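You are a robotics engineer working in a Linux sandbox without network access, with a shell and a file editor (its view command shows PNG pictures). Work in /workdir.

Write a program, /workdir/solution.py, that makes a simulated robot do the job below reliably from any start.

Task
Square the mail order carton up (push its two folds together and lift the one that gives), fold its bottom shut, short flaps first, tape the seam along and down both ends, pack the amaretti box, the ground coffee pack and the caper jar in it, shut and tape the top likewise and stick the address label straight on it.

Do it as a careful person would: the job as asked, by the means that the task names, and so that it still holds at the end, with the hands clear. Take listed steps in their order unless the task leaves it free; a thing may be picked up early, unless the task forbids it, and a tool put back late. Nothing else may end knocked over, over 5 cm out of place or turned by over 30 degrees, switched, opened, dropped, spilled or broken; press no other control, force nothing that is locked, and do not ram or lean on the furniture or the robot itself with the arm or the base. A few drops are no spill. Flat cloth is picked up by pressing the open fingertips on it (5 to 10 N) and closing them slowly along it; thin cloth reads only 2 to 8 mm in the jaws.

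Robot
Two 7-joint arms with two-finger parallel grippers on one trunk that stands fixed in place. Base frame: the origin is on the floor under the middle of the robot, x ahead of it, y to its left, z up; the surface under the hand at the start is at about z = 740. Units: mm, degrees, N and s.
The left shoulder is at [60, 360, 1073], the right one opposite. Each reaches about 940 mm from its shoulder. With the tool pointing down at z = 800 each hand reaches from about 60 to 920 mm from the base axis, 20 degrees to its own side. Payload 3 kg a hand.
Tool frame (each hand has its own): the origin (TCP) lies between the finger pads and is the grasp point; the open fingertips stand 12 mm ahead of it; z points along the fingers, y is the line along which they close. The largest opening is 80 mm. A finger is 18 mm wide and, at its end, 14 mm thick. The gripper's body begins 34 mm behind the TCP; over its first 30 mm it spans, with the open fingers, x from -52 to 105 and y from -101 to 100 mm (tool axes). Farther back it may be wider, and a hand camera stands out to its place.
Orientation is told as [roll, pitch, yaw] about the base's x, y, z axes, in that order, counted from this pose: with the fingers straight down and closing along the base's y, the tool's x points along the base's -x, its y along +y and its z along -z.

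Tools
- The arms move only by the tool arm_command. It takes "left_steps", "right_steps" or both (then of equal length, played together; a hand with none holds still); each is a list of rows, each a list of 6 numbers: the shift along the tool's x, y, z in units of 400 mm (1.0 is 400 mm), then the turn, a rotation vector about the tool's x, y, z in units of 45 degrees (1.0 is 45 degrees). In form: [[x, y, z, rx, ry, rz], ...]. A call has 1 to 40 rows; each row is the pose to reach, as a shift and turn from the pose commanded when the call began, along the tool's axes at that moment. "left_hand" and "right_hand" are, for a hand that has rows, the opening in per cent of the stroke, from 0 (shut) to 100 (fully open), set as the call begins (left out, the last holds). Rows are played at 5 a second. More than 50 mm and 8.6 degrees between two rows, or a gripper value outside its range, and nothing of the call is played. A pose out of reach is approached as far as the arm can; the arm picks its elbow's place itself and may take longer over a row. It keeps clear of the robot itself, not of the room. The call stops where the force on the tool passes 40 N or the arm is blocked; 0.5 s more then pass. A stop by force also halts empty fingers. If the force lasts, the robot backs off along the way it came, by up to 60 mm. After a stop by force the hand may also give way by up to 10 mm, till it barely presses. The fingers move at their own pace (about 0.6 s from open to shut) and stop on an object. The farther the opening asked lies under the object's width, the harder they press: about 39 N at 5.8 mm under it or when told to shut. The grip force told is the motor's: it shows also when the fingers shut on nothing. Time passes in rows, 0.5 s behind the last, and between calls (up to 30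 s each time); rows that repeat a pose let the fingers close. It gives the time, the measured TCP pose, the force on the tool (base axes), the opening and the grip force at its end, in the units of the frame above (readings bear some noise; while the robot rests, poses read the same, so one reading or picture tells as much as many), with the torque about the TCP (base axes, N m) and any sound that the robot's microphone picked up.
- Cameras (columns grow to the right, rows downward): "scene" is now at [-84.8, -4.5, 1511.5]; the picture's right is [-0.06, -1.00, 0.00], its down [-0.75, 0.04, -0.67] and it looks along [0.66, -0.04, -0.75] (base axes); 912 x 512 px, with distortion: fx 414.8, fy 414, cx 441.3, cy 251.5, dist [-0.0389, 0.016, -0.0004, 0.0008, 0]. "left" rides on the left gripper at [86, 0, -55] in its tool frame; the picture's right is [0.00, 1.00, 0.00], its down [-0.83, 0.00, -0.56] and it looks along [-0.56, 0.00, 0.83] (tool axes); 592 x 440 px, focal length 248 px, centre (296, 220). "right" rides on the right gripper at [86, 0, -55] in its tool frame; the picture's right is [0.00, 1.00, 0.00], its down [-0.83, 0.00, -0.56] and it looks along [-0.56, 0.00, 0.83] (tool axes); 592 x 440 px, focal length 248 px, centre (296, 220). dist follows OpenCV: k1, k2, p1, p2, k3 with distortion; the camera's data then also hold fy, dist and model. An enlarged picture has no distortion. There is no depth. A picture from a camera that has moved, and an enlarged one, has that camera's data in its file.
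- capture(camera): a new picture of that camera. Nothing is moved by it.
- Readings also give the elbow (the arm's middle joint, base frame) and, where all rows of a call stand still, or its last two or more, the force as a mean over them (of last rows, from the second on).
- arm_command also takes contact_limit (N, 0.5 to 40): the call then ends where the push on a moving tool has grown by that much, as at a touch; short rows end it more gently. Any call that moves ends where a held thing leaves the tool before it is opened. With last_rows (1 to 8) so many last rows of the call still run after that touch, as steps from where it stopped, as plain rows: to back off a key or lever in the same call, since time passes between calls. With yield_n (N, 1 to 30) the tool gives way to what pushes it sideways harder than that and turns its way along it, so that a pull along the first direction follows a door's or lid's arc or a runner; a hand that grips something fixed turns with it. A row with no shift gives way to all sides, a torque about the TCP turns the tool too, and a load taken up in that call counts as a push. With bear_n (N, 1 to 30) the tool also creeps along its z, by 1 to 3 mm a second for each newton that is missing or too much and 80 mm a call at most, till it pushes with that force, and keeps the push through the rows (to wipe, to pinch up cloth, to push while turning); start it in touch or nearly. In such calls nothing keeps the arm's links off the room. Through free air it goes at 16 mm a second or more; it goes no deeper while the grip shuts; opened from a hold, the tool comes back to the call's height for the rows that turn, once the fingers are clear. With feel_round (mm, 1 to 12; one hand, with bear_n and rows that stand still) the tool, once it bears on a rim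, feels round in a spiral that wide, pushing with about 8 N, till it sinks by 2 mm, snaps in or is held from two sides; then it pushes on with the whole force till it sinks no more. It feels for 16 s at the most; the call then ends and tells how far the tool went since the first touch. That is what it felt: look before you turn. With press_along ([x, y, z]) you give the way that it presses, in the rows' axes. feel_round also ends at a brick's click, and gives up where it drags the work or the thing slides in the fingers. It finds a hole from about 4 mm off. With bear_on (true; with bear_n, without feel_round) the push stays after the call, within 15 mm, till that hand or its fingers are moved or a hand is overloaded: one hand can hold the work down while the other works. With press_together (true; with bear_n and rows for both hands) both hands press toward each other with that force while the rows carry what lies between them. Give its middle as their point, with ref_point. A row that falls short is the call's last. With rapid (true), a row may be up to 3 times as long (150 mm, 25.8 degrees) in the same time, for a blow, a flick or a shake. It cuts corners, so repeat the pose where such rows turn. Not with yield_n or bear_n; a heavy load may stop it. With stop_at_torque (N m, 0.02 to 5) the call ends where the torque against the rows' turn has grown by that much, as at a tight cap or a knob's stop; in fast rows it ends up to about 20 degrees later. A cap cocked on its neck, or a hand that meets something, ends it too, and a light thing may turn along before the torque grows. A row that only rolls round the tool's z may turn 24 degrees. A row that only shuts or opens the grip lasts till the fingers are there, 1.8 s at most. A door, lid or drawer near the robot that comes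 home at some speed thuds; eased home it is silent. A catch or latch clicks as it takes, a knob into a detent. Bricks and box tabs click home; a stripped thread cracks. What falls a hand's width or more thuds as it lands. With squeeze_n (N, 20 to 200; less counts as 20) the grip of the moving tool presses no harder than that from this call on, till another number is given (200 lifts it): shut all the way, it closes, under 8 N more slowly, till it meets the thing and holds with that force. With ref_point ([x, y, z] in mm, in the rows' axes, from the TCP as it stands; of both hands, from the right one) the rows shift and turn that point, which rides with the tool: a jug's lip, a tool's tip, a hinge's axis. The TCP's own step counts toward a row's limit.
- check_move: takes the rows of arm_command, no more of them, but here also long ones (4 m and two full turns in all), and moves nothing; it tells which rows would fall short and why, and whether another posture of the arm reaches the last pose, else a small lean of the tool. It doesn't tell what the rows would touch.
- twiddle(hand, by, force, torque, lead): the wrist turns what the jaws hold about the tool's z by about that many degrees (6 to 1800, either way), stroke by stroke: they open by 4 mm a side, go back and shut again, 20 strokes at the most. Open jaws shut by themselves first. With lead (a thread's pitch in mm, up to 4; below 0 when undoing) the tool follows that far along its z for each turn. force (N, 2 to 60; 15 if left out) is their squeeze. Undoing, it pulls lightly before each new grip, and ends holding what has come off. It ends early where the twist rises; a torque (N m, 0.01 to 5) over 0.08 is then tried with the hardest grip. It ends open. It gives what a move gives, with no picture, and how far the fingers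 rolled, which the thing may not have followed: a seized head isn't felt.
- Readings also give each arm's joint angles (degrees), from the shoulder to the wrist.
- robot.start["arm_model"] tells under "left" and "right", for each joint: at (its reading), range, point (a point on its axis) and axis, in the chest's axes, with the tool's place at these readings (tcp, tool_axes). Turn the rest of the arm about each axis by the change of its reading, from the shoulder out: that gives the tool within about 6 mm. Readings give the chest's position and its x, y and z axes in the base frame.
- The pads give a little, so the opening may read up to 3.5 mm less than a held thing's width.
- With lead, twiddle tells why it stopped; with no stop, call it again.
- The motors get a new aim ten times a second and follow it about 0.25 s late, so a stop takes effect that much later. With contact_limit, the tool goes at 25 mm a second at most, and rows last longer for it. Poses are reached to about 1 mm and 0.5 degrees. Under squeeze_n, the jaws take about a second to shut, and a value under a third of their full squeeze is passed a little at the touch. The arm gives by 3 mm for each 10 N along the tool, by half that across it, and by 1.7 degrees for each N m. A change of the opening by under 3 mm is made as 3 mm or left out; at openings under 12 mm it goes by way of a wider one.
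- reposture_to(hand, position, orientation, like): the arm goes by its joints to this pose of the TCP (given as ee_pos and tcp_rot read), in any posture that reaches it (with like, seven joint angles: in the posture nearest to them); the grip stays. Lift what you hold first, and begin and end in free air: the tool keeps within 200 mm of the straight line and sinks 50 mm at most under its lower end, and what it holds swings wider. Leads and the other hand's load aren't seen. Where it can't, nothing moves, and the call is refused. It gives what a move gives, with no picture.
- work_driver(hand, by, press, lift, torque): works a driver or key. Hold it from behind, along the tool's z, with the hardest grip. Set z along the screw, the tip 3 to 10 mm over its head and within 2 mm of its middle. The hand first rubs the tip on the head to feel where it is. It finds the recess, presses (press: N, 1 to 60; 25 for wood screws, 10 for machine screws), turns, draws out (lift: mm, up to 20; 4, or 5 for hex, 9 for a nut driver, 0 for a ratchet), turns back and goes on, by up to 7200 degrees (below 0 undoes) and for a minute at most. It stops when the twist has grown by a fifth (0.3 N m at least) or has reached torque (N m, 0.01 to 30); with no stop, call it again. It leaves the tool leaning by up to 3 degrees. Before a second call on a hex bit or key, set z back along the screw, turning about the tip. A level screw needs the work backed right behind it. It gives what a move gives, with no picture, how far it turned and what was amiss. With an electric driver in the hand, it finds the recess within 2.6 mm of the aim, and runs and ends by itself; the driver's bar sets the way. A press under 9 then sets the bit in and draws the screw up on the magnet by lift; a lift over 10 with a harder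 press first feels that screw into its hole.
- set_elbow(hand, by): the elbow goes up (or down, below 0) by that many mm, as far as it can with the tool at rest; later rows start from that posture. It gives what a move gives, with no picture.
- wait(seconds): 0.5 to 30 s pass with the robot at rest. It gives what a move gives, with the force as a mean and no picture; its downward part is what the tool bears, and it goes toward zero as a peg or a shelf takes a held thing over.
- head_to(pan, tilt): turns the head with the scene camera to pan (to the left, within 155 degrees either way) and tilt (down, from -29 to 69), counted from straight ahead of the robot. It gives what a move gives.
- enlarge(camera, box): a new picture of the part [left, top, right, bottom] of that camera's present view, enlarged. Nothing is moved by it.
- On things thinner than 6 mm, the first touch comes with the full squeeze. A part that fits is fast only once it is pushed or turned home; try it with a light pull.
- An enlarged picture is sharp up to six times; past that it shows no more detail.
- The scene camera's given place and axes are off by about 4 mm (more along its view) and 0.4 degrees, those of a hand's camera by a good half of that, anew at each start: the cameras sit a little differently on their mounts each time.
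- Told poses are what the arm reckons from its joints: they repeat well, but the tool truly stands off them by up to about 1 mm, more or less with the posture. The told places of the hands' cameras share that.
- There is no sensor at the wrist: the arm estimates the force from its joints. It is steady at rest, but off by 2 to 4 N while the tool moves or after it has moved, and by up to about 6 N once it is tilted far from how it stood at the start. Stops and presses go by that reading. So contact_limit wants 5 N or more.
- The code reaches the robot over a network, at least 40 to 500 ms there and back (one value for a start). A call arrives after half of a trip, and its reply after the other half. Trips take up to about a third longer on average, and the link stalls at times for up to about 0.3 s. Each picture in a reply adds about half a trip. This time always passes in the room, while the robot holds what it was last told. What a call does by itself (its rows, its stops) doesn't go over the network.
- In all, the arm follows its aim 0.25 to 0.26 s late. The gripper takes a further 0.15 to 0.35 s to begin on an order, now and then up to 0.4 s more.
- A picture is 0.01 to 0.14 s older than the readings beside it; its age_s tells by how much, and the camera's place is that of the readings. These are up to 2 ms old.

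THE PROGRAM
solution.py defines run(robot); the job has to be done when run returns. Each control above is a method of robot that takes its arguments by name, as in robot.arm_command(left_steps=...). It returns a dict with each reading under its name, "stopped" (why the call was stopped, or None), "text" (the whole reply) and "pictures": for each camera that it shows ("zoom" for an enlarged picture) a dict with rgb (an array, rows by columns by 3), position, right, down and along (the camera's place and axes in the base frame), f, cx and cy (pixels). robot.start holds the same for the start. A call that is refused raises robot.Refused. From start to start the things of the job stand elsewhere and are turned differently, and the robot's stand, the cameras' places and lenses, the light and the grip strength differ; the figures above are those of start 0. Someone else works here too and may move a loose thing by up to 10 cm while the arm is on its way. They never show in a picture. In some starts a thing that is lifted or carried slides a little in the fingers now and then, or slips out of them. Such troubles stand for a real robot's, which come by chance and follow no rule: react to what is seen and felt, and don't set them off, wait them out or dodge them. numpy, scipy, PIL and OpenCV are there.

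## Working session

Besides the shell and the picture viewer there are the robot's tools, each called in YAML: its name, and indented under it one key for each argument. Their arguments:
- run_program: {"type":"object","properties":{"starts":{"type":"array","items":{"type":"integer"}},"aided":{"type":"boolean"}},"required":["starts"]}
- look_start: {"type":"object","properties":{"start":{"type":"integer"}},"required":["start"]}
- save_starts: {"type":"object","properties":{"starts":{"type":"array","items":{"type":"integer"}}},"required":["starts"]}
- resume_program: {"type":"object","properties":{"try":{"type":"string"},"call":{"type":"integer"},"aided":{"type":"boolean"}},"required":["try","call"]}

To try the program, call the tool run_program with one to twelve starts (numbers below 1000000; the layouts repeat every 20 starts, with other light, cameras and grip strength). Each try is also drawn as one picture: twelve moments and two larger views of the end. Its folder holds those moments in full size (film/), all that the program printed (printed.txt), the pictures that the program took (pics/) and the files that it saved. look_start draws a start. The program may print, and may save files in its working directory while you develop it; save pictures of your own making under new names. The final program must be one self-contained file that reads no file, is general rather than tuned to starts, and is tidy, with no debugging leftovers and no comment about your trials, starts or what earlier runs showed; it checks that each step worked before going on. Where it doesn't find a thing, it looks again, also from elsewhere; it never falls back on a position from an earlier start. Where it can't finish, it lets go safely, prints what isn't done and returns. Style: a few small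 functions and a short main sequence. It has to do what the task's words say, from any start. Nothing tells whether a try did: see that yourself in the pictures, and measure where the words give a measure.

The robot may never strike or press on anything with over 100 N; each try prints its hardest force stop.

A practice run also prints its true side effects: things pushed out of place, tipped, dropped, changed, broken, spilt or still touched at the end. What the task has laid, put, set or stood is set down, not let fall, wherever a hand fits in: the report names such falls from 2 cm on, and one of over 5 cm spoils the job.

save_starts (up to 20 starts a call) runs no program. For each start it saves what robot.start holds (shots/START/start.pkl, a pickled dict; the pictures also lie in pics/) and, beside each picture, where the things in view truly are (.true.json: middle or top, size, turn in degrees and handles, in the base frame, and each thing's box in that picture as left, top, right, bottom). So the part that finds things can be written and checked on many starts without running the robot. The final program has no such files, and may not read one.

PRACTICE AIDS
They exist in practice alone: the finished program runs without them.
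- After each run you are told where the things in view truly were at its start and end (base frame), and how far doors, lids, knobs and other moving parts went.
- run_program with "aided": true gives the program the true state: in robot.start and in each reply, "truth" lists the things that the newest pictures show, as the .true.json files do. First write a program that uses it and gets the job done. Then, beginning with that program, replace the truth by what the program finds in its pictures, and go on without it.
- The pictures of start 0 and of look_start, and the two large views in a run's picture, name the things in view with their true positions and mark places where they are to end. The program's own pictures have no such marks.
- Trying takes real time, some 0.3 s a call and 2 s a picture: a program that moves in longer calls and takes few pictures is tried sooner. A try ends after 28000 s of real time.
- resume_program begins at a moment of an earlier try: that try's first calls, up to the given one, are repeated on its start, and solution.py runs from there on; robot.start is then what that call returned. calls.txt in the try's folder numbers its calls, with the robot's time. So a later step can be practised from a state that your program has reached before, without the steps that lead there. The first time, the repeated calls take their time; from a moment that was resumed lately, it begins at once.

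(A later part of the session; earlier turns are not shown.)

```bash
cd /workdir; cat src/c_motion.py src/d_plan.py src/f_main.py
```

```text
# ---------------------------------------------------------------- motion

HOME = {LEFT: (np.array([450, 420, 1100]), DOWN), RIGHT: (np.array([450, -560, 1100]), DOWN)}
EASY_POSTURE = [0, -20, 0, 135, 0, 65, 10]  # joint angles with the elbow up
MID_YAW = {LEFT: -65, RIGHT: 55}  # the middle of each wrist's range


def coordinates(hand, pose):
    """A pose as position, lean and yaw; going straight between these keeps the wrist in its range."""
    position, axes = pose
    hinge = np.cross(-Z, axes[:, 2])
    lean = hinge / max(np.linalg.norm(hinge), 1e-9) * np.degrees(np.arccos(np.clip(-axes[2, 2], -1, 1)))
    return np.r_[position, lean, wrap(rotvec(turn(lean, -1) @ axes @ DOWN)[2], 360, MID_YAW[hand])]


class Robot:
    """The robot's controls, in terms of tool poses (position, axes) in the base frame."""

    def __init__(self, controls):
        self.controls, self.state = controls, controls.start
        self.aim = {hand: self.pose(hand) for hand in SIDE}
        self.camera_error = {hand: np.zeros(3) for hand in SIDE}  # in tool axes

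    def call(self, control, **arguments):
        try:
            self.state = {**self.state, **getattr(self.controls, control)(**arguments)}
        except self.controls.Refused as refusal:
            raise Trouble(f"{control} was refused: {refusal}") from refusal

    def read(self, hand, reading):
        return np.array(self.state[f"{hand}_{reading}"], float)

    def pose(self, hand):
        turned = Rotation.from_euler("xyz", self.read(hand, "tcp_rot"), degrees=True).as_matrix()
        return self.read(hand, "ee_pos"), turned @ DOWN

    def force(self, hand):
        self.call("wait", seconds=0.5)
        return self.read(hand, "ft_force")

    def holds(self, hand):
        return self.read(hand, "finger_force") > 2 and self.read(hand, "opening") > 15

    def picture(self, camera):
        picture = Picture(self.controls.capture(camera=camera)["pictures"][camera], camera in SIDE)
        if camera in SIDE:
            picture.origin -= self.aim[camera][1] @ self.camera_error[camera]
        return picture

    def steps(self, hand, poses):
        position, axes = self.aim[hand]
        rows = [np.r_[(p - position) @ axes / 400, rotvec(axes.T @ a) / 45].tolist() for p, a in poses]
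        return {hand + "_steps": rows}

    def reaches(self, hand, *poses):
        return "fall short" not in self.controls.check_move(**self.steps(hand, poses))["text"]

    def play(self, paths, step=45, grip=None, **options):
        """Takes the hands through their poses together, in rows of that step. Tells if a touch ended it."""
        legs = np.array([[coordinates(hand, pose) for pose in (self.aim[hand], *path)] for hand, path in paths.items()])
        rows = []
        for start, end in zip(legs.swapaxes(0, 1), legs.swapaxes(0, 1)[1:]):
            swing = distance(start[:, 3:6], end[:, 3:6]) + abs(start[:, 6] - end[:, 6])
            count = max(distance(start[:, :3], end[:, :3]).max() / step, swing.max() / np.clip(step / 2, 3, 8), 0.5)
            rows += list(np.linspace(start, end, int(np.ceil(count)) + 1)[1:])
        if grip is not None:
            options.update({hand + "_hand": min(grip / 0.8, 100) for hand in paths})
        for first in range(0, len(rows), 40):
            for index, hand in enumerate(paths):
                poses = [(row[index, :3], turn(row[index, 3:6], 1) @ turn(Z, row[index, 6]) @ DOWN)
                         for row in rows[first:first + 40]]
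                options.update(self.steps(hand, poses))
                self.aim[hand] = poses[-1]
            self.call("arm_command", **options)
            short = max(self.settle(hand) for hand in paths)
            if self.state["stopped"]:
                require("contact_limit" in options, f"the arm was stopped: {self.state['stopped']}")
                return True
            if short > 15 and "bear_n" not in options:
                raise OutOfReach("a pose is out of reach")
        return False

    def settle(self, hand):
        """Takes the reached pose for the aim where the arm fell short of it, and tells by how much."""
        position, axes = self.pose(hand)
        shift, swing = distance(position, self.aim[hand][0]), np.linalg.norm(rotvec(axes.T @ self.aim[hand][1]))
        force, torque = (np.linalg.norm(self.read(hand, "ft_" + load)) for load in ("force", "torque"))
        if self.state["stopped"] or shift > 2.5 + 0.35 * force or swing > 2 + 2 * torque:
            self.aim[hand] = position, axes
            return shift + swing
        return 0

    def move(self, hand, *poses, **options):
        return self.play({hand: poses}, **options)

    def shift(self, hand, by, **options):
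        return self.move(hand, offset(self.aim[hand], by), **options)

    def both(self, pose_of, *waypoints, **options):
        return self.play({hand: [pose_of(hand, *point) for point in waypoints] for hand in SIDE}, **options)

    def grip(self, opening, *hands, **options):
        """Sets the opening and tells the narrowest one reached."""
        self.play({hand: [self.aim[hand]] * 8 for hand in hands}, grip=opening, **options)
        return min(self.read(hand, "opening") for hand in hands)

    def rest(self, *hands):
        """Lifts the hands and takes them aside. An arm that falls short, or ends twisted, goes by its joints."""
        lifted = {hand: offset(self.aim[hand], max(0, 1060 - self.aim[hand][0][2]) * Z) for hand in hands}
        with suppress(OutOfReach):
            self.play({hand: [lifted[hand], HOME[hand]] for hand in hands})
        for hand in hands:
            home, twist = HOME[hand][0], max(abs(self.read(hand, "joint angles")[[2, 4]]))
            if distance(self.aim[hand][0], home) > 10 or twist > 30:
                self.call("reposture_to", hand=hand, position=home.tolist(), orientation=[0, 0, 0], like=EASY_POSTURE)
                self.aim[hand] = self.pose(hand)

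    def let_go(self):
        """Opens both hands a little, draws them back along their fingers and takes them aside."""
        for hand in SIDE:
            with suppress(Trouble):
                self.grip(self.read(hand, "opening") + 12, hand)
                self.move(hand, offset(self.aim[hand], 15 * Z, -45 * Z), step=10)
        for hand in SIDE:
            with suppress(Trouble):
                self.rest(hand)


def from_side(place, hand, along, out, up, lean):
    """The pose with the fingertips that far out on the hand's own side, spread lengthwise, leaning in from there."""
    side = SIDE[hand]
    return offset(place.pose(along, side * out, up, yaw=-90 * side, roll=-lean * side), tool=-TIP * Z)


# ---------------------------------------------------------------- where things are, and where to work

SHOULDER = {LEFT: (60, 360), RIGHT: (60, -360)}
REACH = 775  # from the shoulder, with the fingers down
CARRY = 230  # the TCP's height over the table with goods in the hand


@dataclass
class Bench:
    """What is known of the table and the things on it."""
    front: float
    left: float
    leaflet: np.ndarray
    carton: Place
    gun: Place
    label: Place
    goods: dict
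    spot: Place = None  # where the carton is turned over and packed
    taping: Place = None  # where it is taped
    stray_gun: Place = None  # where the gun lies since it slipped out of the hand
    upright: bool = False  # its bottom is no longer up

    @property
    def rim(self):
        """The height of the upper flaps' creases."""
        return WALL if self.upright else FLAP + WALL

    def feeder_points(self):
        return self.label.world(np.r_[patch((-42, 85), (-60, 60)), patch((-57, -42), (-38, 38))])

    def gun_points(self):
        parts = disc(54, [0], 36, 10), patch((-153, -22), (-28, -6)), patch((90, 153), (-62, -15))
        return self.gun.world(np.concatenate(parts))

    def low_points(self, without):
        """The feeder and the other goods."""
        others = [good_points(name, place) for name, place in self.goods.items() if name != without]
        return np.concatenate([self.feeder_points(), *others])


def good_points(name, place):
    length, width, _ = GOODS[name][1]
    if name == "caper jar":
        return place.world(disc(width / 2, [0]))
    return place.world(patch((-length / 2, length / 2), (-width / 2, width / 2)))


def spare_reach(hand, place, along=0, across=0):
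    return REACH - distance(place.world((along, across, 0))[:2], SHOULDER[hand])


def within_reach(hand, place, up):
    """The place itself, or the nearest one that the hand can get over at that height."""
    way, limit = place.xy - SHOULDER[hand], np.sqrt((REACH - 56) ** 2 - (up - 100) ** 2) + 75
    return Place(*(SHOULDER[hand] + way * min(1, limit / np.linalg.norm(way))), place.yaw)


def search(finder, what, robot, hand, near, up):
    """Finds a thing with a hand's camera: from over where it should be, then from round about."""
    for along, across in ((0, 0), (-90, 0), (0, 110), (0, -110), (60, 0)):
        with suppress(OutOfReach):
            robot.move(hand, within_reach(hand, near.moved(along, across), up).pose(0, 0, up))
            if (found := finder(robot.picture(hand))) is not None:
                return found
    raise Trouble(f"the {what} is not to be seen")


def within(place, radius):
    return lambda other: distance(other.xy, place.xy) < radius


def sight_flat_carton(robot, near, yaw=0):
    def finder(picture):
        return find_flat_carton(picture, within(near, 200))
    return search(finder, "flat carton", robot, RIGHT, Place(near.x, near.y, yaw).moved(-10), 370)


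def calibrate(robot, near):
    """Sights the flat carton from opposite sides: half the difference is the error of the right hand's camera."""
    first = sight_flat_carton(robot, near)
    second = sight_flat_carton(robot, first, yaw=180)
    error = np.r_[first.xy - second.xy, 0] / 2
    require(np.linalg.norm(error) < 10, "the flat carton has been moved")
    robot.camera_error[RIGHT] += error @ DOWN
    return Place(*(first.xy - error[:2]), first.yaw)


def sight_shape(robot, bench, shape, guesses, up):
    """Fits shape(*angles) to the carton from that high over it. Keeps its place and gives the angles."""
    def finder(picture):
        mask = picture.carton_mask(bench.upright)
        fits = [picture.fit(mask, shape, bench.carton, angles, step=16) for angles in guesses]
        place, fitted, match = max(fits, key=lambda fit: fit[2])
        return (place, fitted) if match > 0.76 else None
    viewpoint = Place(*bench.carton.xy, wrap(bench.carton.yaw, 90)).moved(-55)
    bench.carton, fitted = search(finder, "carton", robot, RIGHT, viewpoint, up)
    return fitted


def sight_carton(robot, bench, shear=90, short=0, long=0):
    """Measures the standing carton, starting from these angles of its walls and upper flaps."""
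    def shape(*angles):
        return carton_shape(*angles, bench.upright)
    return sight_shape(robot, bench, shape, [(shear, short, long)], bench.rim + 285)


def survey(robot):
    """Looks the table over with the head's camera, whose aim is checked by a hand's."""
    for pan, tilt in ((-10, 48), (-20, 42), (5, 42)):
        robot.rest(LEFT, RIGHT)
        robot.call("head_to", pan=pan, tilt=tilt)
        picture = robot.picture("scene")
        front, left, _ = find_table(picture)

        def on_table(place):
            return front < place.x < front + 620 and -1000 < place.y < left

        rough = find_flat_carton(picture, on_table)
        if rough is None:
            continue
        carton = calibrate(robot, rough)
        rays = [place.world(8 * Z) - picture.origin for place in (rough, carton)]
        error = np.cross(*rays) / np.prod(np.linalg.norm(rays, axis=1))
        picture.axes = picture.axes @ Rotation.from_rotvec(error).as_matrix().T
        goods = {name: find_good(picture, name, lambda place: on_table(place) and place.y > carton.y) for name in GOODS}
        gun = find_gun(picture, lambda place: on_table(place) and place.y < carton.y)
        label = find_label(picture, on_table)
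        if None not in (gun, label, *goods.values()):
            return Bench(*find_table(picture), carton, gun, label, goods)
    raise Trouble("not all the things of the job are to be seen")


def choose_stand(bench, room_for_work, yaws):
    """A place with room for the standing carton, for the hands at its short flaps and for the work to be done."""
    feeder, gun = bench.feeder_points(), bench.gun_points()

    def merit(place):
        room = min(room_for_work(place, feeder), place.x - bench.front - 90,
                   max(spare_reach(LEFT, place, 189) + 60, spare_reach(RIGHT, place, 189) + 40),
                   gap(bench.leaflet, place, (-165, 165), (-120, 120)), gap(feeder, place, (0, 190), (-40, 40)),
                   gap(gun, place, (-100, 100), (-190, 190)))
        return min(room, 12) - 0.04 * distance(place.xy, (555, -170)) - 0.1 * place.yaw

    return max((Place(x, y, yaw) for x in range(505, 660, 5) for y in range(-260, -40, 5) for yaw in yaws), key=merit)


def room_to_pack(place, feeder):
    """Both hands have to get beside the carton, and the left one into it."""
    return min(spare_reach(LEFT, place, 53, 15), spare_reach(LEFT, place, 0, -43),
               gap(feeder, place, (-115, 115), (-185, 185)))


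def room_to_tape(place, feeder):
    """The right wrist and the gun's handle have to keep their distance from the shoulder at either end."""
    near, far, handle = distance(place.world([(-390, -195, 0), (140, -195, 0), (-420, 0, 0)])[:, :2], SHOULDER[RIGHT])
    return min((near - 220) / 3, 760 - far, handle - 85, spare_reach(LEFT, place, -70),
               gap(feeder, place, (-115, 115), (-150, 150)), gap(feeder, place, (-90, -45), (0, 220)))


def opening_zones(start, flat):
    """The rectangles that the flat carton slides through, and that the hands need at its folds."""
    slide = [(place, (-188, 188), (-134, 134)) for place in between(start, flat, 5)[1:]]
    hands = [(flat, sorted((side * 185, side * out)), (-half, half))
             for side in (1, -1) for out, half in ((245, 103), (322, 15))]
    return slide + hands


def choose_flat_place(bench, tolerance):
    """Where the flat carton has room to be opened and stood up; its own place if that is nearly as good."""
    start = bench.carton
    fixed = np.concatenate([bench.feeder_points(), bench.gun_points(), bench.leaflet])

    def merit(flat):
        wrist = flat.world((0, 376, 0))  # as the left hand takes the carton by its bottom flap
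        reach = spare_reach(LEFT, flat, 205), spare_reach(LEFT, flat) + 55, spare_reach(LEFT, flat, 0, 111)
        room = min(min(reach) + 20, flat.x - bench.front - 80, wrist[0] - 155, 3 * (35 - abs(flat.yaw - 87)))
        if room > -10:
            room = min(room, *(gap(fixed, *zone) for zone in opening_zones(start, flat)))
        return min(room, 25) - 0.01 * distance(flat.xy, (570, -215)) - 0.1 * abs(flat.yaw - 90)

    places = (Place(x, y, yaw) for x in range(510, 680, 15) for y in range(-345, -60, 15) for yaw in range(60, 116, 5))
    best = max(places, key=merit)
    return start if merit(start) > min(merit(best) - tolerance, 10) else best


def grasp_room(bench, name, grasp, boxed):
    """The room for a hand at this grasp; boxed: with the open carton at its spot."""
    half = GOODS[name][1][1] / 2 + 33
    room = gap(bench.low_points(name), grasp, (-9, 9), (-half, half))
    if boxed:
        carton = bench.spot.world(patch((-118, 118), (-143, 143)))
        room = min(room, gap(carton, grasp, (-20, 20), (-101, 101)), gap(carton, grasp, (-110, 54), (-16, 16)))
    return room


def choose_grasp(bench, name, hand, boxed=False):
    """The best place for the hand over one of the goods, and the room it has."""
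    place, is_round, boxed = bench.goods[name], name == "caper jar", boxed or bench.upright
    yaws = [yaw for yaw in place.yaw + np.arange(-360, 361, 15 if is_round else 180) if -200 < SIDE[hand] * yaw < 45]
    shifts = [0] if boxed or is_round else range(-36, 37, 6)
    best = max((Place(*place.moved(shift).xy, yaw) for shift in shifts for yaw in yaws),
               key=lambda grasp: min(grasp_room(bench, name, grasp, boxed), 15)
               - 0.15 * distance(grasp.xy, place.xy) - 0.01 * abs(SIDE[hand] * grasp.yaw + 45))
    return best, grasp_room(bench, name, best, boxed)


def choose_hand(place):
    return LEFT if spare_reach(LEFT, place) > min(spare_reach(RIGHT, place), -5) else RIGHT


def choose_parking(bench, name, hand, zones):
    """A free place for one of the goods, out of these zones."""
    others = bench.low_points(name)

    def merit(place):
        own = good_points(name, place)
        room = min(spare_reach(LEFT, place) - 40, spare_reach(hand, place) + 15,
                   place.x - bench.front - 60, bench.left - place.y - 60,
                   grasp_room(bench, name, place, True), gap(others, place, (-70, 70), (-70, 70)),
                   gap(bench.leaflet, place, (-130, 130), (-130, 130)), *(gap(own, *zone) for zone in zones))
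        return min(room, 25) - 0.02 * distance(place.xy, bench.goods[name].xy)

    places = (Place(x, y, yaw) for x in range(400, 800, 30) for y in range(40, 420, 30) for yaw in (0, -90))
    return max(places, key=merit)


# ---------------------------------------------------------------- the job

STEPS = (make_room, open_carton, stand_carton_up, square_carton, lift_to_taping_place, fold_short_bottom_flaps,
         fold_long_bottom_flaps, tape_seam, turn_over, splay_top, pack_goods, fold_top, slide_to_taping_place,
         tape_seam, stick_label)


def attempt(step, robot, *arguments):
    """Does a step; after a trouble, the hands let go and it begins again with a new look."""
    for _ in range(4):
        try:
            return step(robot, *arguments)
        except Trouble as trouble:
            print(f"{step.__name__}: {trouble}")
            robot.let_go()
    raise GivenUp


def run(controls):
    robot, to_do = Robot(controls), list(STEPS)
    try:
        bench = attempt(survey, robot)
        while to_do:
            attempt(to_do[0], robot, bench)
            to_do.pop(0)
    except GivenUp:
        print("Not done:", ", ".join(step.__name__.replace("_", " ") for step in to_do))
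```

```bash
cd /workdir; sed -n 1,400p src/e_steps.py
```

```text
# ---------------------------------------------------------------- the goods

def sight_good(robot, bench, name, hand):
    def finder(picture):
        return find_good(picture, name, within(bench.goods[name], 260))
    bench.goods[name] = search(finder, name, robot, hand, Place(*bench.goods[name].xy, -20 * SIDE[hand]), CARRY + 20)


def pick_good(robot, bench, name, hand):
    """Takes one of the goods by its top. Gives the grasp and the TCP's height in it."""
    _, width, height = GOODS[name][1]
    grasp, _ = choose_grasp(bench, name, hand)
    above = within_reach(hand, grasp, CARRY).pose(0, 0, CARRY)
    for way_to_look in ([above, grasp.pose(0, 0, height + 80)], [above]):
        robot.move(hand, *way_to_look, grip=width + 16)
        if seen := find_good(robot.picture(hand), name, within(bench.goods[name], 20)):
            break
    require(seen is not None, f"the {name} has been moved")
    bench.goods[name] = seen
    grasp, _ = choose_grasp(bench, name, hand)
    over_feeder = gap(bench.feeder_points(), grasp, (-20, 20), (-101, 101)) < 8
    up = max(height + TIP - 16, 46 * over_feeder)
    robot.move(hand, grasp.pose(0, 0, height + 45))
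    touched = robot.move(hand, grasp.pose(0, 0, up), step=5, contact_limit=10)
    require(not touched, f"something is in the way of the {name}")
    robot.grip(GOODS[name][2], hand, squeeze_n=20)
    require(robot.holds(hand), f"the fingers missed the {name}")
    return grasp, up


def set_down(robot, hand, place, up):
    robot.move(hand, place.pose(0, 0, up + 15), step=30)
    robot.move(hand, place.pose(0, 0, up), step=4, contact_limit=8)
    robot.grip(robot.read(hand, "opening") + 12, hand)
    robot.shift(hand, 70 * Z, step=12)


@contextmanager
def carrying(robot, bench, name, hand, high):
    """Lifts one of the goods. After a trouble it is put back, or looked for under the hand if it slipped out."""
    grasp, up = pick_good(robot, bench, name, hand)
    lifted = within_reach(hand, grasp, high).pose(0, 0, high)
    try:
        robot.move(hand, grasp.pose(0, 0, up + 30), step=10)
        robot.move(hand, lifted, step=30)
        yield grasp, up
    except Trouble:
        if robot.holds(hand):
            robot.move(hand, offset(robot.aim[hand], (TABLE + high - robot.aim[hand][0][2]) * Z), lifted, step=20)
            set_down(robot, hand, grasp, up)
        else:
            bench.goods[name] = Place(*robot.aim[hand][0][:2])
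        raise


def park_good(robot, bench, name, zones):
    hand, high = choose_hand(bench.goods[name]), CARRY if bench.upright else 140
    sight_good(robot, bench, name, hand)
    place = choose_parking(bench, name, hand, zones)
    with carrying(robot, bench, name, hand, high) as (grasp, up):
        there = Place(place.x, place.y, SIDE[hand] * place.yaw).moved(-grasp.local(bench.goods[name].world(0 * Z))[0])
        robot.move(hand, within_reach(hand, there, high).pose(0, 0, high), step=30)
        set_down(robot, hand, there, up)
    bench.goods[name] = Place(place.x, place.y, wrap(place.yaw, 180))
    robot.rest(hand)


def make_room(robot, bench):
    """Puts aside those goods that the carton would meet, and slides the flat carton to where it can be opened."""
    def in_the_way(name):
        points = good_points(name, bench.goods[name])
        room = choose_grasp(bench, name, LEFT, boxed=True)[1], spare_reach(LEFT, bench.goods[name])
        return min(*room, *(gap(points, *zone) for zone in zones)) < 6

    bench.spot = choose_stand(bench, room_to_pack, yaws=[15])
    bench.taping = choose_stand(bench, room_to_tape, yaws=[16, 20, 24])
    movable = list(GOODS) * 2
    for tolerance in range(1, 14):
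        bench.carton = sight_flat_carton(robot, bench.carton)
        flat = choose_flat_place(bench, tolerance)
        zones = opening_zones(bench.carton, flat) + [(bench.carton, (-188, 188), (-134, 134))]
        zones += [(place, (-190, 190), (-125, 125)) for place in between(flat, Place(*bench.spot.xy, 90), 4)]
        zones += [(bench.taping, (-135, 135), (-135, 135))]
        if waiting := list(filter(in_the_way, movable)):
            name = max(waiting, key=lambda name: choose_grasp(bench, name, LEFT)[1])
            robot.rest(RIGHT)
            attempt(park_good, robot, bench, name, zones)
            movable.remove(name)
        elif flat == bench.carton:
            return
        else:
            slide_flat_carton(robot, bench.carton, flat.moved(yaw=0.15 * (flat.yaw - bench.carton.yaw)))
            bench.carton = flat
    raise Trouble("the flat carton won't slide")


# ---------------------------------------------------------------- setting the carton up

def slide_flat_carton(robot, start, end):
    """Presses on the carton and moves it in small loops, in which it follows the fingers' turn."""
    robot.move(RIGHT, start.pose(-20, 0, 150), start.pose(-20, 0, 40), grip=78)
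    robot.move(RIGHT, start.pose(-20, 0, 10), step=3, contact_limit=6)
    up = robot.aim[RIGHT][0][2] - TABLE
    places = between(start, end, 33)
    loops = [place.pose(-20 + 8 * sin(45 * k), 8 - 8 * cos(45 * k), up) for k, place in enumerate(places)]
    robot.move(RIGHT, *loops[:1] * 5, *loops, step=20, bear_n=10)
    robot.shift(RIGHT, 80 * Z, step=20)


def sight_lying_carton(robot, bench):
    """Tells how far the carton's walls are up."""
    return sight_shape(robot, bench, lying_shape, ([2], [20], [35]), 360)[0]


def push_folds_together(robot, bench):
    """Pushes the two folds together and lifts the right one, till the walls stand."""
    catch = 6.3  # the height at which the right fingertips' edge gets between the two layers

    def at_fold(hand, out, angle, up=0):
        if hand == LEFT:
            lean = np.interp(angle, (35, 50), (10, 24))
            return from_side(frame, hand, 0, out, 0.7 + 9 * sin(lean) + up, lean)
        inward, rise = 152 * (cos(2) - cos(angle)), 152 * (sin(angle) - sin(2))
        return from_side(frame, hand, 0, out - inward, catch + rise + up, 10)

    for _ in range(6):
        bench.carton = sight_flat_carton(robot, bench.carton)
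        frame = bench.carton.moved(yaw=-90)
        robot.both(at_fold, (204, 2, 300), (204, 2, 75), grip=60)
        robot.both(at_fold, (204, 2, 18), step=12)
        robot.both(at_fold, (204, 2), (190, 2), (190, 9), (184, 9), step=2.5)
        robot.both(at_fold, (184, 12), (186, 16), (190, 25), (192, 35), step=6)
        push = (robot.force(LEFT) - robot.read(RIGHT, "ft_force")) @ frame.axes[:, 1] / 2
        if 3 < push < 17:
            break
        robot.both(at_fold, (190, 20), (190, 4), (204, 4), step=6)
        robot.both(at_fold, (215, 4, 300))
        robot.rest(LEFT)
        catch += 0.9 if push > 9 else -0.9
    else:
        raise Trouble("the carton's fold does not give")
    robot.both(at_fold, *[(192, angle) for angle in range(38, 83, 4)], step=11)
    robot.shift(RIGHT, frame.axes @ (0, -12, 12), step=4)
    robot.shift(RIGHT, frame.axes @ (0, -80, 30), step=8)
    robot.shift(LEFT, frame.axes @ (0, 20, 100), step=20)
    robot.rest(LEFT)


def open_carton(robot, bench):
    if sight_lying_carton(robot, bench) < 18:
        push_folds_together(robot, bench)
    require(sight_lying_carton(robot, bench) > 18, "the carton fell flat again")


def stand_carton_up(robot, bench):
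    """Lifts the carton by its upper bottom flap and stands it at the spot, bottom up."""
    shear = sight_lying_carton(robot, bench)
    lying, standing = bench.carton, Place(*bench.spot.xy, 90)
    up = 2 * WIDTH * sin(shear) + 6
    robot.rest(RIGHT)

    def pinch(place, across, up, lean):
        return place.pose(-5, across, up, yaw=180, roll=-lean)

    def way_in(lean):
        return [pinch(lying, 171, up + 54, lean), pinch(lying, 159, up + 9, lean), pinch(lying, 117, up, lean)]

    robot.move(LEFT, pinch(lying, 140, 260, 25), grip=48)
    lean = next((lean for lean in (55, 49) if robot.reaches(LEFT, *way_in(lean))), 43)
    robot.move(LEFT, *way_in(lean), step=12)
    require(robot.grip(0, LEFT, squeeze_n=200) > 1, "the fingers missed the flap")
    back, hanging = -WIDTH * sin(shear), pinch(within_reach(LEFT, lying, 268), 0, 268, 0)
    robot.move(LEFT, pinch(lying, 111, up + 74, lean - 10), hanging, pinch(standing, back, 268, 0), step=12)
    robot.move(LEFT, pinch(standing, back, 249, 0), step=4)
    robot.grip(30, LEFT)
    robot.shift(LEFT, 60 * Z, step=15)
    robot.rest(LEFT)
    bench.carton = standing
    sight_carton(robot, bench, 28)


def square_carton(robot, bench):
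    """Shears the carton past square by its short flaps and back, so that it stays square."""
    start, _, _ = sight_carton(robot, bench, 28)
    first = bench.carton
    inset = 15 * cos(start)  # towards the blunt corners, where a finger has room
    aside = np.clip(19 - 41 * sin(start) / cos(start), 3, 9)  # sets the inner fingers midway between the flaps

    def pinch(hand, shear, up, aside=0):
        place = Place(first.x, first.y, first.yaw - (shear - start) / 7)
        flap = place.moved(SIDE[hand] * (LENGTH - 1), 0, shear + 180)
        return flap.pose(SIDE[hand] * inset, SIDE[hand] * aside, up)

    robot.both(pinch, (start, 320, aside), grip=24)
    robot.both(pinch, (start, 285, aside), step=20)
    require(not robot.both(pinch, (start, 243, aside), step=5, contact_limit=8), "a finger met the edge of a flap")
    robot.both(pinch, (start, 243), grip=0)
    require(robot.grip(0, LEFT, RIGHT, squeeze_n=200) > 1, "the fingers missed a short flap")
    robot.both(pinch, *[(shear, 255) for shear in (*np.linspace(start, 140, 20), *np.linspace(135, 90, 9))], step=10)
    robot.both(pinch, (90, 245), step=4)
    robot.grip(30, LEFT, RIGHT)
    robot.both(pinch, (90, 320), step=20)
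    robot.rest(LEFT)
    bench.carton = first.moved(yaw=(start - 90) / 7)
    require(sight_carton(robot, bench)[0] > 76, "the carton did not stay square")


def lift_to_taping_place(robot, bench):
    """Takes the carton by its near long flap and sets it down with its seam pointing at the robot."""
    shear, _, _ = sight_carton(robot, bench)
    robot.rest(RIGHT)
    spring_back = WIDTH * (cos(80) - cos(shear))  # of its walls, once it hangs
    goal = bench.taping
    there = goal.moved(spring_back, yaw=2 - 2 * left_hands_end(goal))  # folding the short flaps turns it back

    def pinch(place, up):
        return place.pose(WIDTH * cos(shear), WIDTH * sin(shear), up, yaw=180)

    robot.move(LEFT, pinch(bench.carton, 320), grip=30)
    robot.move(LEFT, pinch(bench.carton, 245), step=10)
    require(robot.grip(0, LEFT) > 1, "the fingers missed the long flap")
    robot.move(LEFT, pinch(bench.carton, 263), pinch(there, 263), step=8)
    robot.move(LEFT, pinch(there, 247), step=4)
    robot.grip(30, LEFT)
    robot.shift(LEFT, 60 * Z, step=15)
    robot.rest(LEFT)
    bench.carton = goal
    sight_carton(robot, bench, 80)
    require(within(goal, 15)(bench.carton) and abs(bench.carton.yaw - there.yaw) < 6, "the carton is off its place")


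# ---------------------------------------------------------------- flaps

def left_hands_end(box):
    """1 if the left hand reaches the carton's far end, else -1."""
    return 1 if spare_reach(LEFT, box, 189) > -55 else -1


def stroke_short_flaps(robot, bench, deep):
    """Each hand's inner finger strokes one short flap in; deep: far enough for it to stay below level."""
    box = bench.carton

    def stroke(hand, end, up, out=3):
        return from_side(box, hand, left_hands_end(box) * SIDE[hand] * (end + 54), out, bench.rim - 4 + up, 18)

    robot.both(stroke, (100, 130, 150), grip=80)
    robot.both(stroke, (130, 70, 90), (130, 62), (130, 42), step=20)
    inside = [(68, -3), (72, -28), (80, -37), (92, -37)] if deep else [(64, -12)]
    robot.both(stroke, (90, 46), (70, 31), (62, 10), *inside, step=6)
    robot.both(stroke, *[(70, -33), (66, -18)] * deep, (64, 30), step=8)
    robot.both(stroke, (90, 110), (90, 130, 150), step=25)


def on_long_flap(box, hand, rim, fold):
    """The pose that holds that side's long flap folded in so far, pushing from outside."""
    radius, clear = np.clip(56 - fold / 4, 45, 56), 2 + 9 * abs(cos(40 + fold))
    out, up = WIDTH - radius * sin(fold) + clear * cos(fold), radius * cos(fold) + clear * sin(fold)
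    return from_side(box, hand, 0, out, rim + up, 40)


def push_long_flaps(robot, bench, hands, folds, step=6):
    paths = {hand: [on_long_flap(bench.carton, hand, bench.rim, fold) for fold in folds] for hand in hands}
    robot.play(paths, step)


def release_long_flaps(robot, bench):
    push_long_flaps(robot, bench, SIDE, range(80, 19, -10), step=12)
    robot.both(lambda hand: from_side(bench.carton, hand, 0, 130, bench.rim + 120, 40), (), step=20)
    robot.rest(LEFT)
    require(sight_carton(robot, bench, short=90, long=40)[2] > 25, "the long flaps sprang back")


def fold_short_bottom_flaps(robot, bench):
    sight_carton(robot, bench, 80)
    stroke_short_flaps(robot, bench, deep=True)
    robot.rest(LEFT)
    shear, short, _ = sight_carton(robot, bench, short=95)
    require(short > 75 and abs(shear - 90) < 7, "the short flaps did not stay down")


def fold_long_bottom_flaps(robot, bench):
    sight_carton(robot, bench, short=95)
    box, rim = bench.carton, bench.rim
    robot.both(lambda hand: from_side(box, hand, 0, 140, rim + 130, 40), (), grip=80)
    robot.both(lambda hand: from_side(box, hand, 0, 100, rim + 58, 40), (), step=25)
    push_long_flaps(robot, bench, SIDE, range(0, 93, 4))
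    release_long_flaps(robot, bench)


def splay_top(robot, bench):
    """Creases the long top flaps outward, so that a hand can reach into the carton."""
    sight_carton(robot, bench)
    box = bench.carton

    def inside(hand, out, up):
        return from_side(box, hand, 0, out, WALL + up, 25)

    def arc(angle):
        clear = 2 + 9 * abs(cos(angle - 25))
        return WIDTH + 58 * sin(angle) - clear * cos(angle), 58 * cos(angle) + clear * sin(angle)

    robot.both(inside, (170, 150), grip=40)
    robot.both(inside, (130, 130), (52, 100), step=25)
    robot.both(inside, (52, 58), *map(arc, range(0, 106, 5)), step=7)
    robot.both(inside, *map(arc, range(100, 39, -10)), (120, 130), step=15)
    robot.rest(LEFT)
    require(sight_carton(robot, bench, long=-52)[2] < -35, "the long flaps sprang back")


def fold_top(robot, bench):
    """The left hand's body keeps the short flaps down till the first long flap covers them."""
    sight_carton(robot, bench, long=-52)
    box = bench.carton
    stroke_short_flaps(robot, bench, deep=False)

    def get_under(hand):
        robot.move(hand, from_side(box, hand, 0, 190, 220, 40), from_side(box, hand, 0, 175, 130, 40), step=20, grip=80)

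    robot.move(LEFT, box.pose(0, 35, 220, yaw=-90), grip=0)
    robot.move(LEFT, box.pose(0, 35, 130, yaw=-90), step=15)
    robot.move(LEFT, box.pose(0, 35, 74, yaw=-90), step=4)
    robot.rest(RIGHT)
    get_under(RIGHT)
    push_long_flaps(robot, bench, [RIGHT], range(-70, 41, 5))
    robot.move(LEFT, box.pose(0, 45, 100, yaw=-90), box.pose(0, 55, 220, yaw=-90), step=10)
    push_long_flaps(robot, bench, [RIGHT], range(45, 96, 5))
    get_under(LEFT)
    push_long_flaps(robot, bench, [LEFT], range(-70, 96, 5))
    release_long_flaps(robot, bench)


# ---------------------------------------------------------------- tape

GUN_GRIP = (-40, -16, 29)  # where the handle is held, in the lying gun's coordinates
ROLLER = (181, 34, 0)  # from the roller's axis to there: along the handle, and towards the roll
HANDLE_END = (294, 34, 0)


def propped(pose):
    """The pose pitched so that the handle's end lies against the hand, and the gun can't swing in the fingers."""
    return pose[0], pose[1] @ turn(Y, -18)


def handy(gun):
    """The gun's place, or the nearest one at which the hand reaches the front of its handle."""
    way = gun.world(GUN_GRIP)[:2] - SHOULDER[RIGHT]
    return Place(*(gun.xy - way * max(0, 1 - 830 / np.linalg.norm(way))), gun.yaw)


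def sight_gun(robot, near):
    return search(lambda picture: find_gun(picture, within(near, 350)), "tape gun", robot, RIGHT, near.moved(-40), 280)


def grasp_gun(robot, grasp, squeeze=200):
    """Tells how thick the handle is between the fingers."""
    robot.move(RIGHT, offset(grasp, 180 * Z), offset(grasp, 60 * Z), grip=58)
    require(not robot.move(RIGHT, grasp, step=5, contact_limit=12), "something is in the way of the tape gun")
    thickness = robot.grip(0, RIGHT, squeeze_n=squeeze)
    require(18 < thickness < 42, "the fingers missed the tape gun's handle")
    return thickness


def release_gun(robot):
    robot.grip(52, RIGHT)
    robot.shift(RIGHT, 60 * Z, step=15)


def drag_gun(robot, start, end):
    """Slides the gun over the table by the rear of its handle."""
    grasp_gun(robot, propped(start.moved(-85).pose(*GUN_GRIP)))
    robot.shift(RIGHT, np.r_[end.xy - start.xy, 0], step=8)
    release_gun(robot)


def swing_gun(robot, end, there, roll):
    """Lets the gun hang from its handle's end, rolls it about the leaning fingers and lays it there."""
    def over(nose, slope):
        return there.pose(nose - 285 * cos(slope), -16, 29 + 285 * sin(slope), yaw=roll, pitch=-30)

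    robot.move(RIGHT, within_reach(RIGHT, end, 330).pose(0, 0, 330), there.pose(-80, -16, 330), step=15)
    robot.move(RIGHT, *[there.pose(-80, -16, 330, yaw, pitch=-30) for yaw in (0, roll)], step=15)
    robot.move(RIGHT, *[over(-30, slope) for slope in range(80, 34, -5)], over(153, 0), step=8)


def right_stray_gun(robot, bench):
    """Looks for the gun that slipped out, and brings it round till it lies on its plate, nose ahead."""
    def finder(picture):
        handle = find_gun_handle(picture, within(bench.stray_gun, 350))
        return handle and (handle, find_gun(picture, within(handle, 120)))

    for _ in range(3):
        for _ in range(2):  # the second look is from over the handle, which may slope
            viewpoint = Place(*bench.stray_gun.xy, wrap(bench.stray_gun.yaw, 180, 20)).moved(-70)
            handle, gun = search(finder, "tape gun", robot, RIGHT, viewpoint, 280)
            bench.stray_gun, backward = handle.moved(87), abs(wrap(handle.yaw - 20)) > 90
            if gun and not backward:
                return
        end = Place(*handle.moved(-45).xy, wrap(handle.yaw, 180, 20))
```

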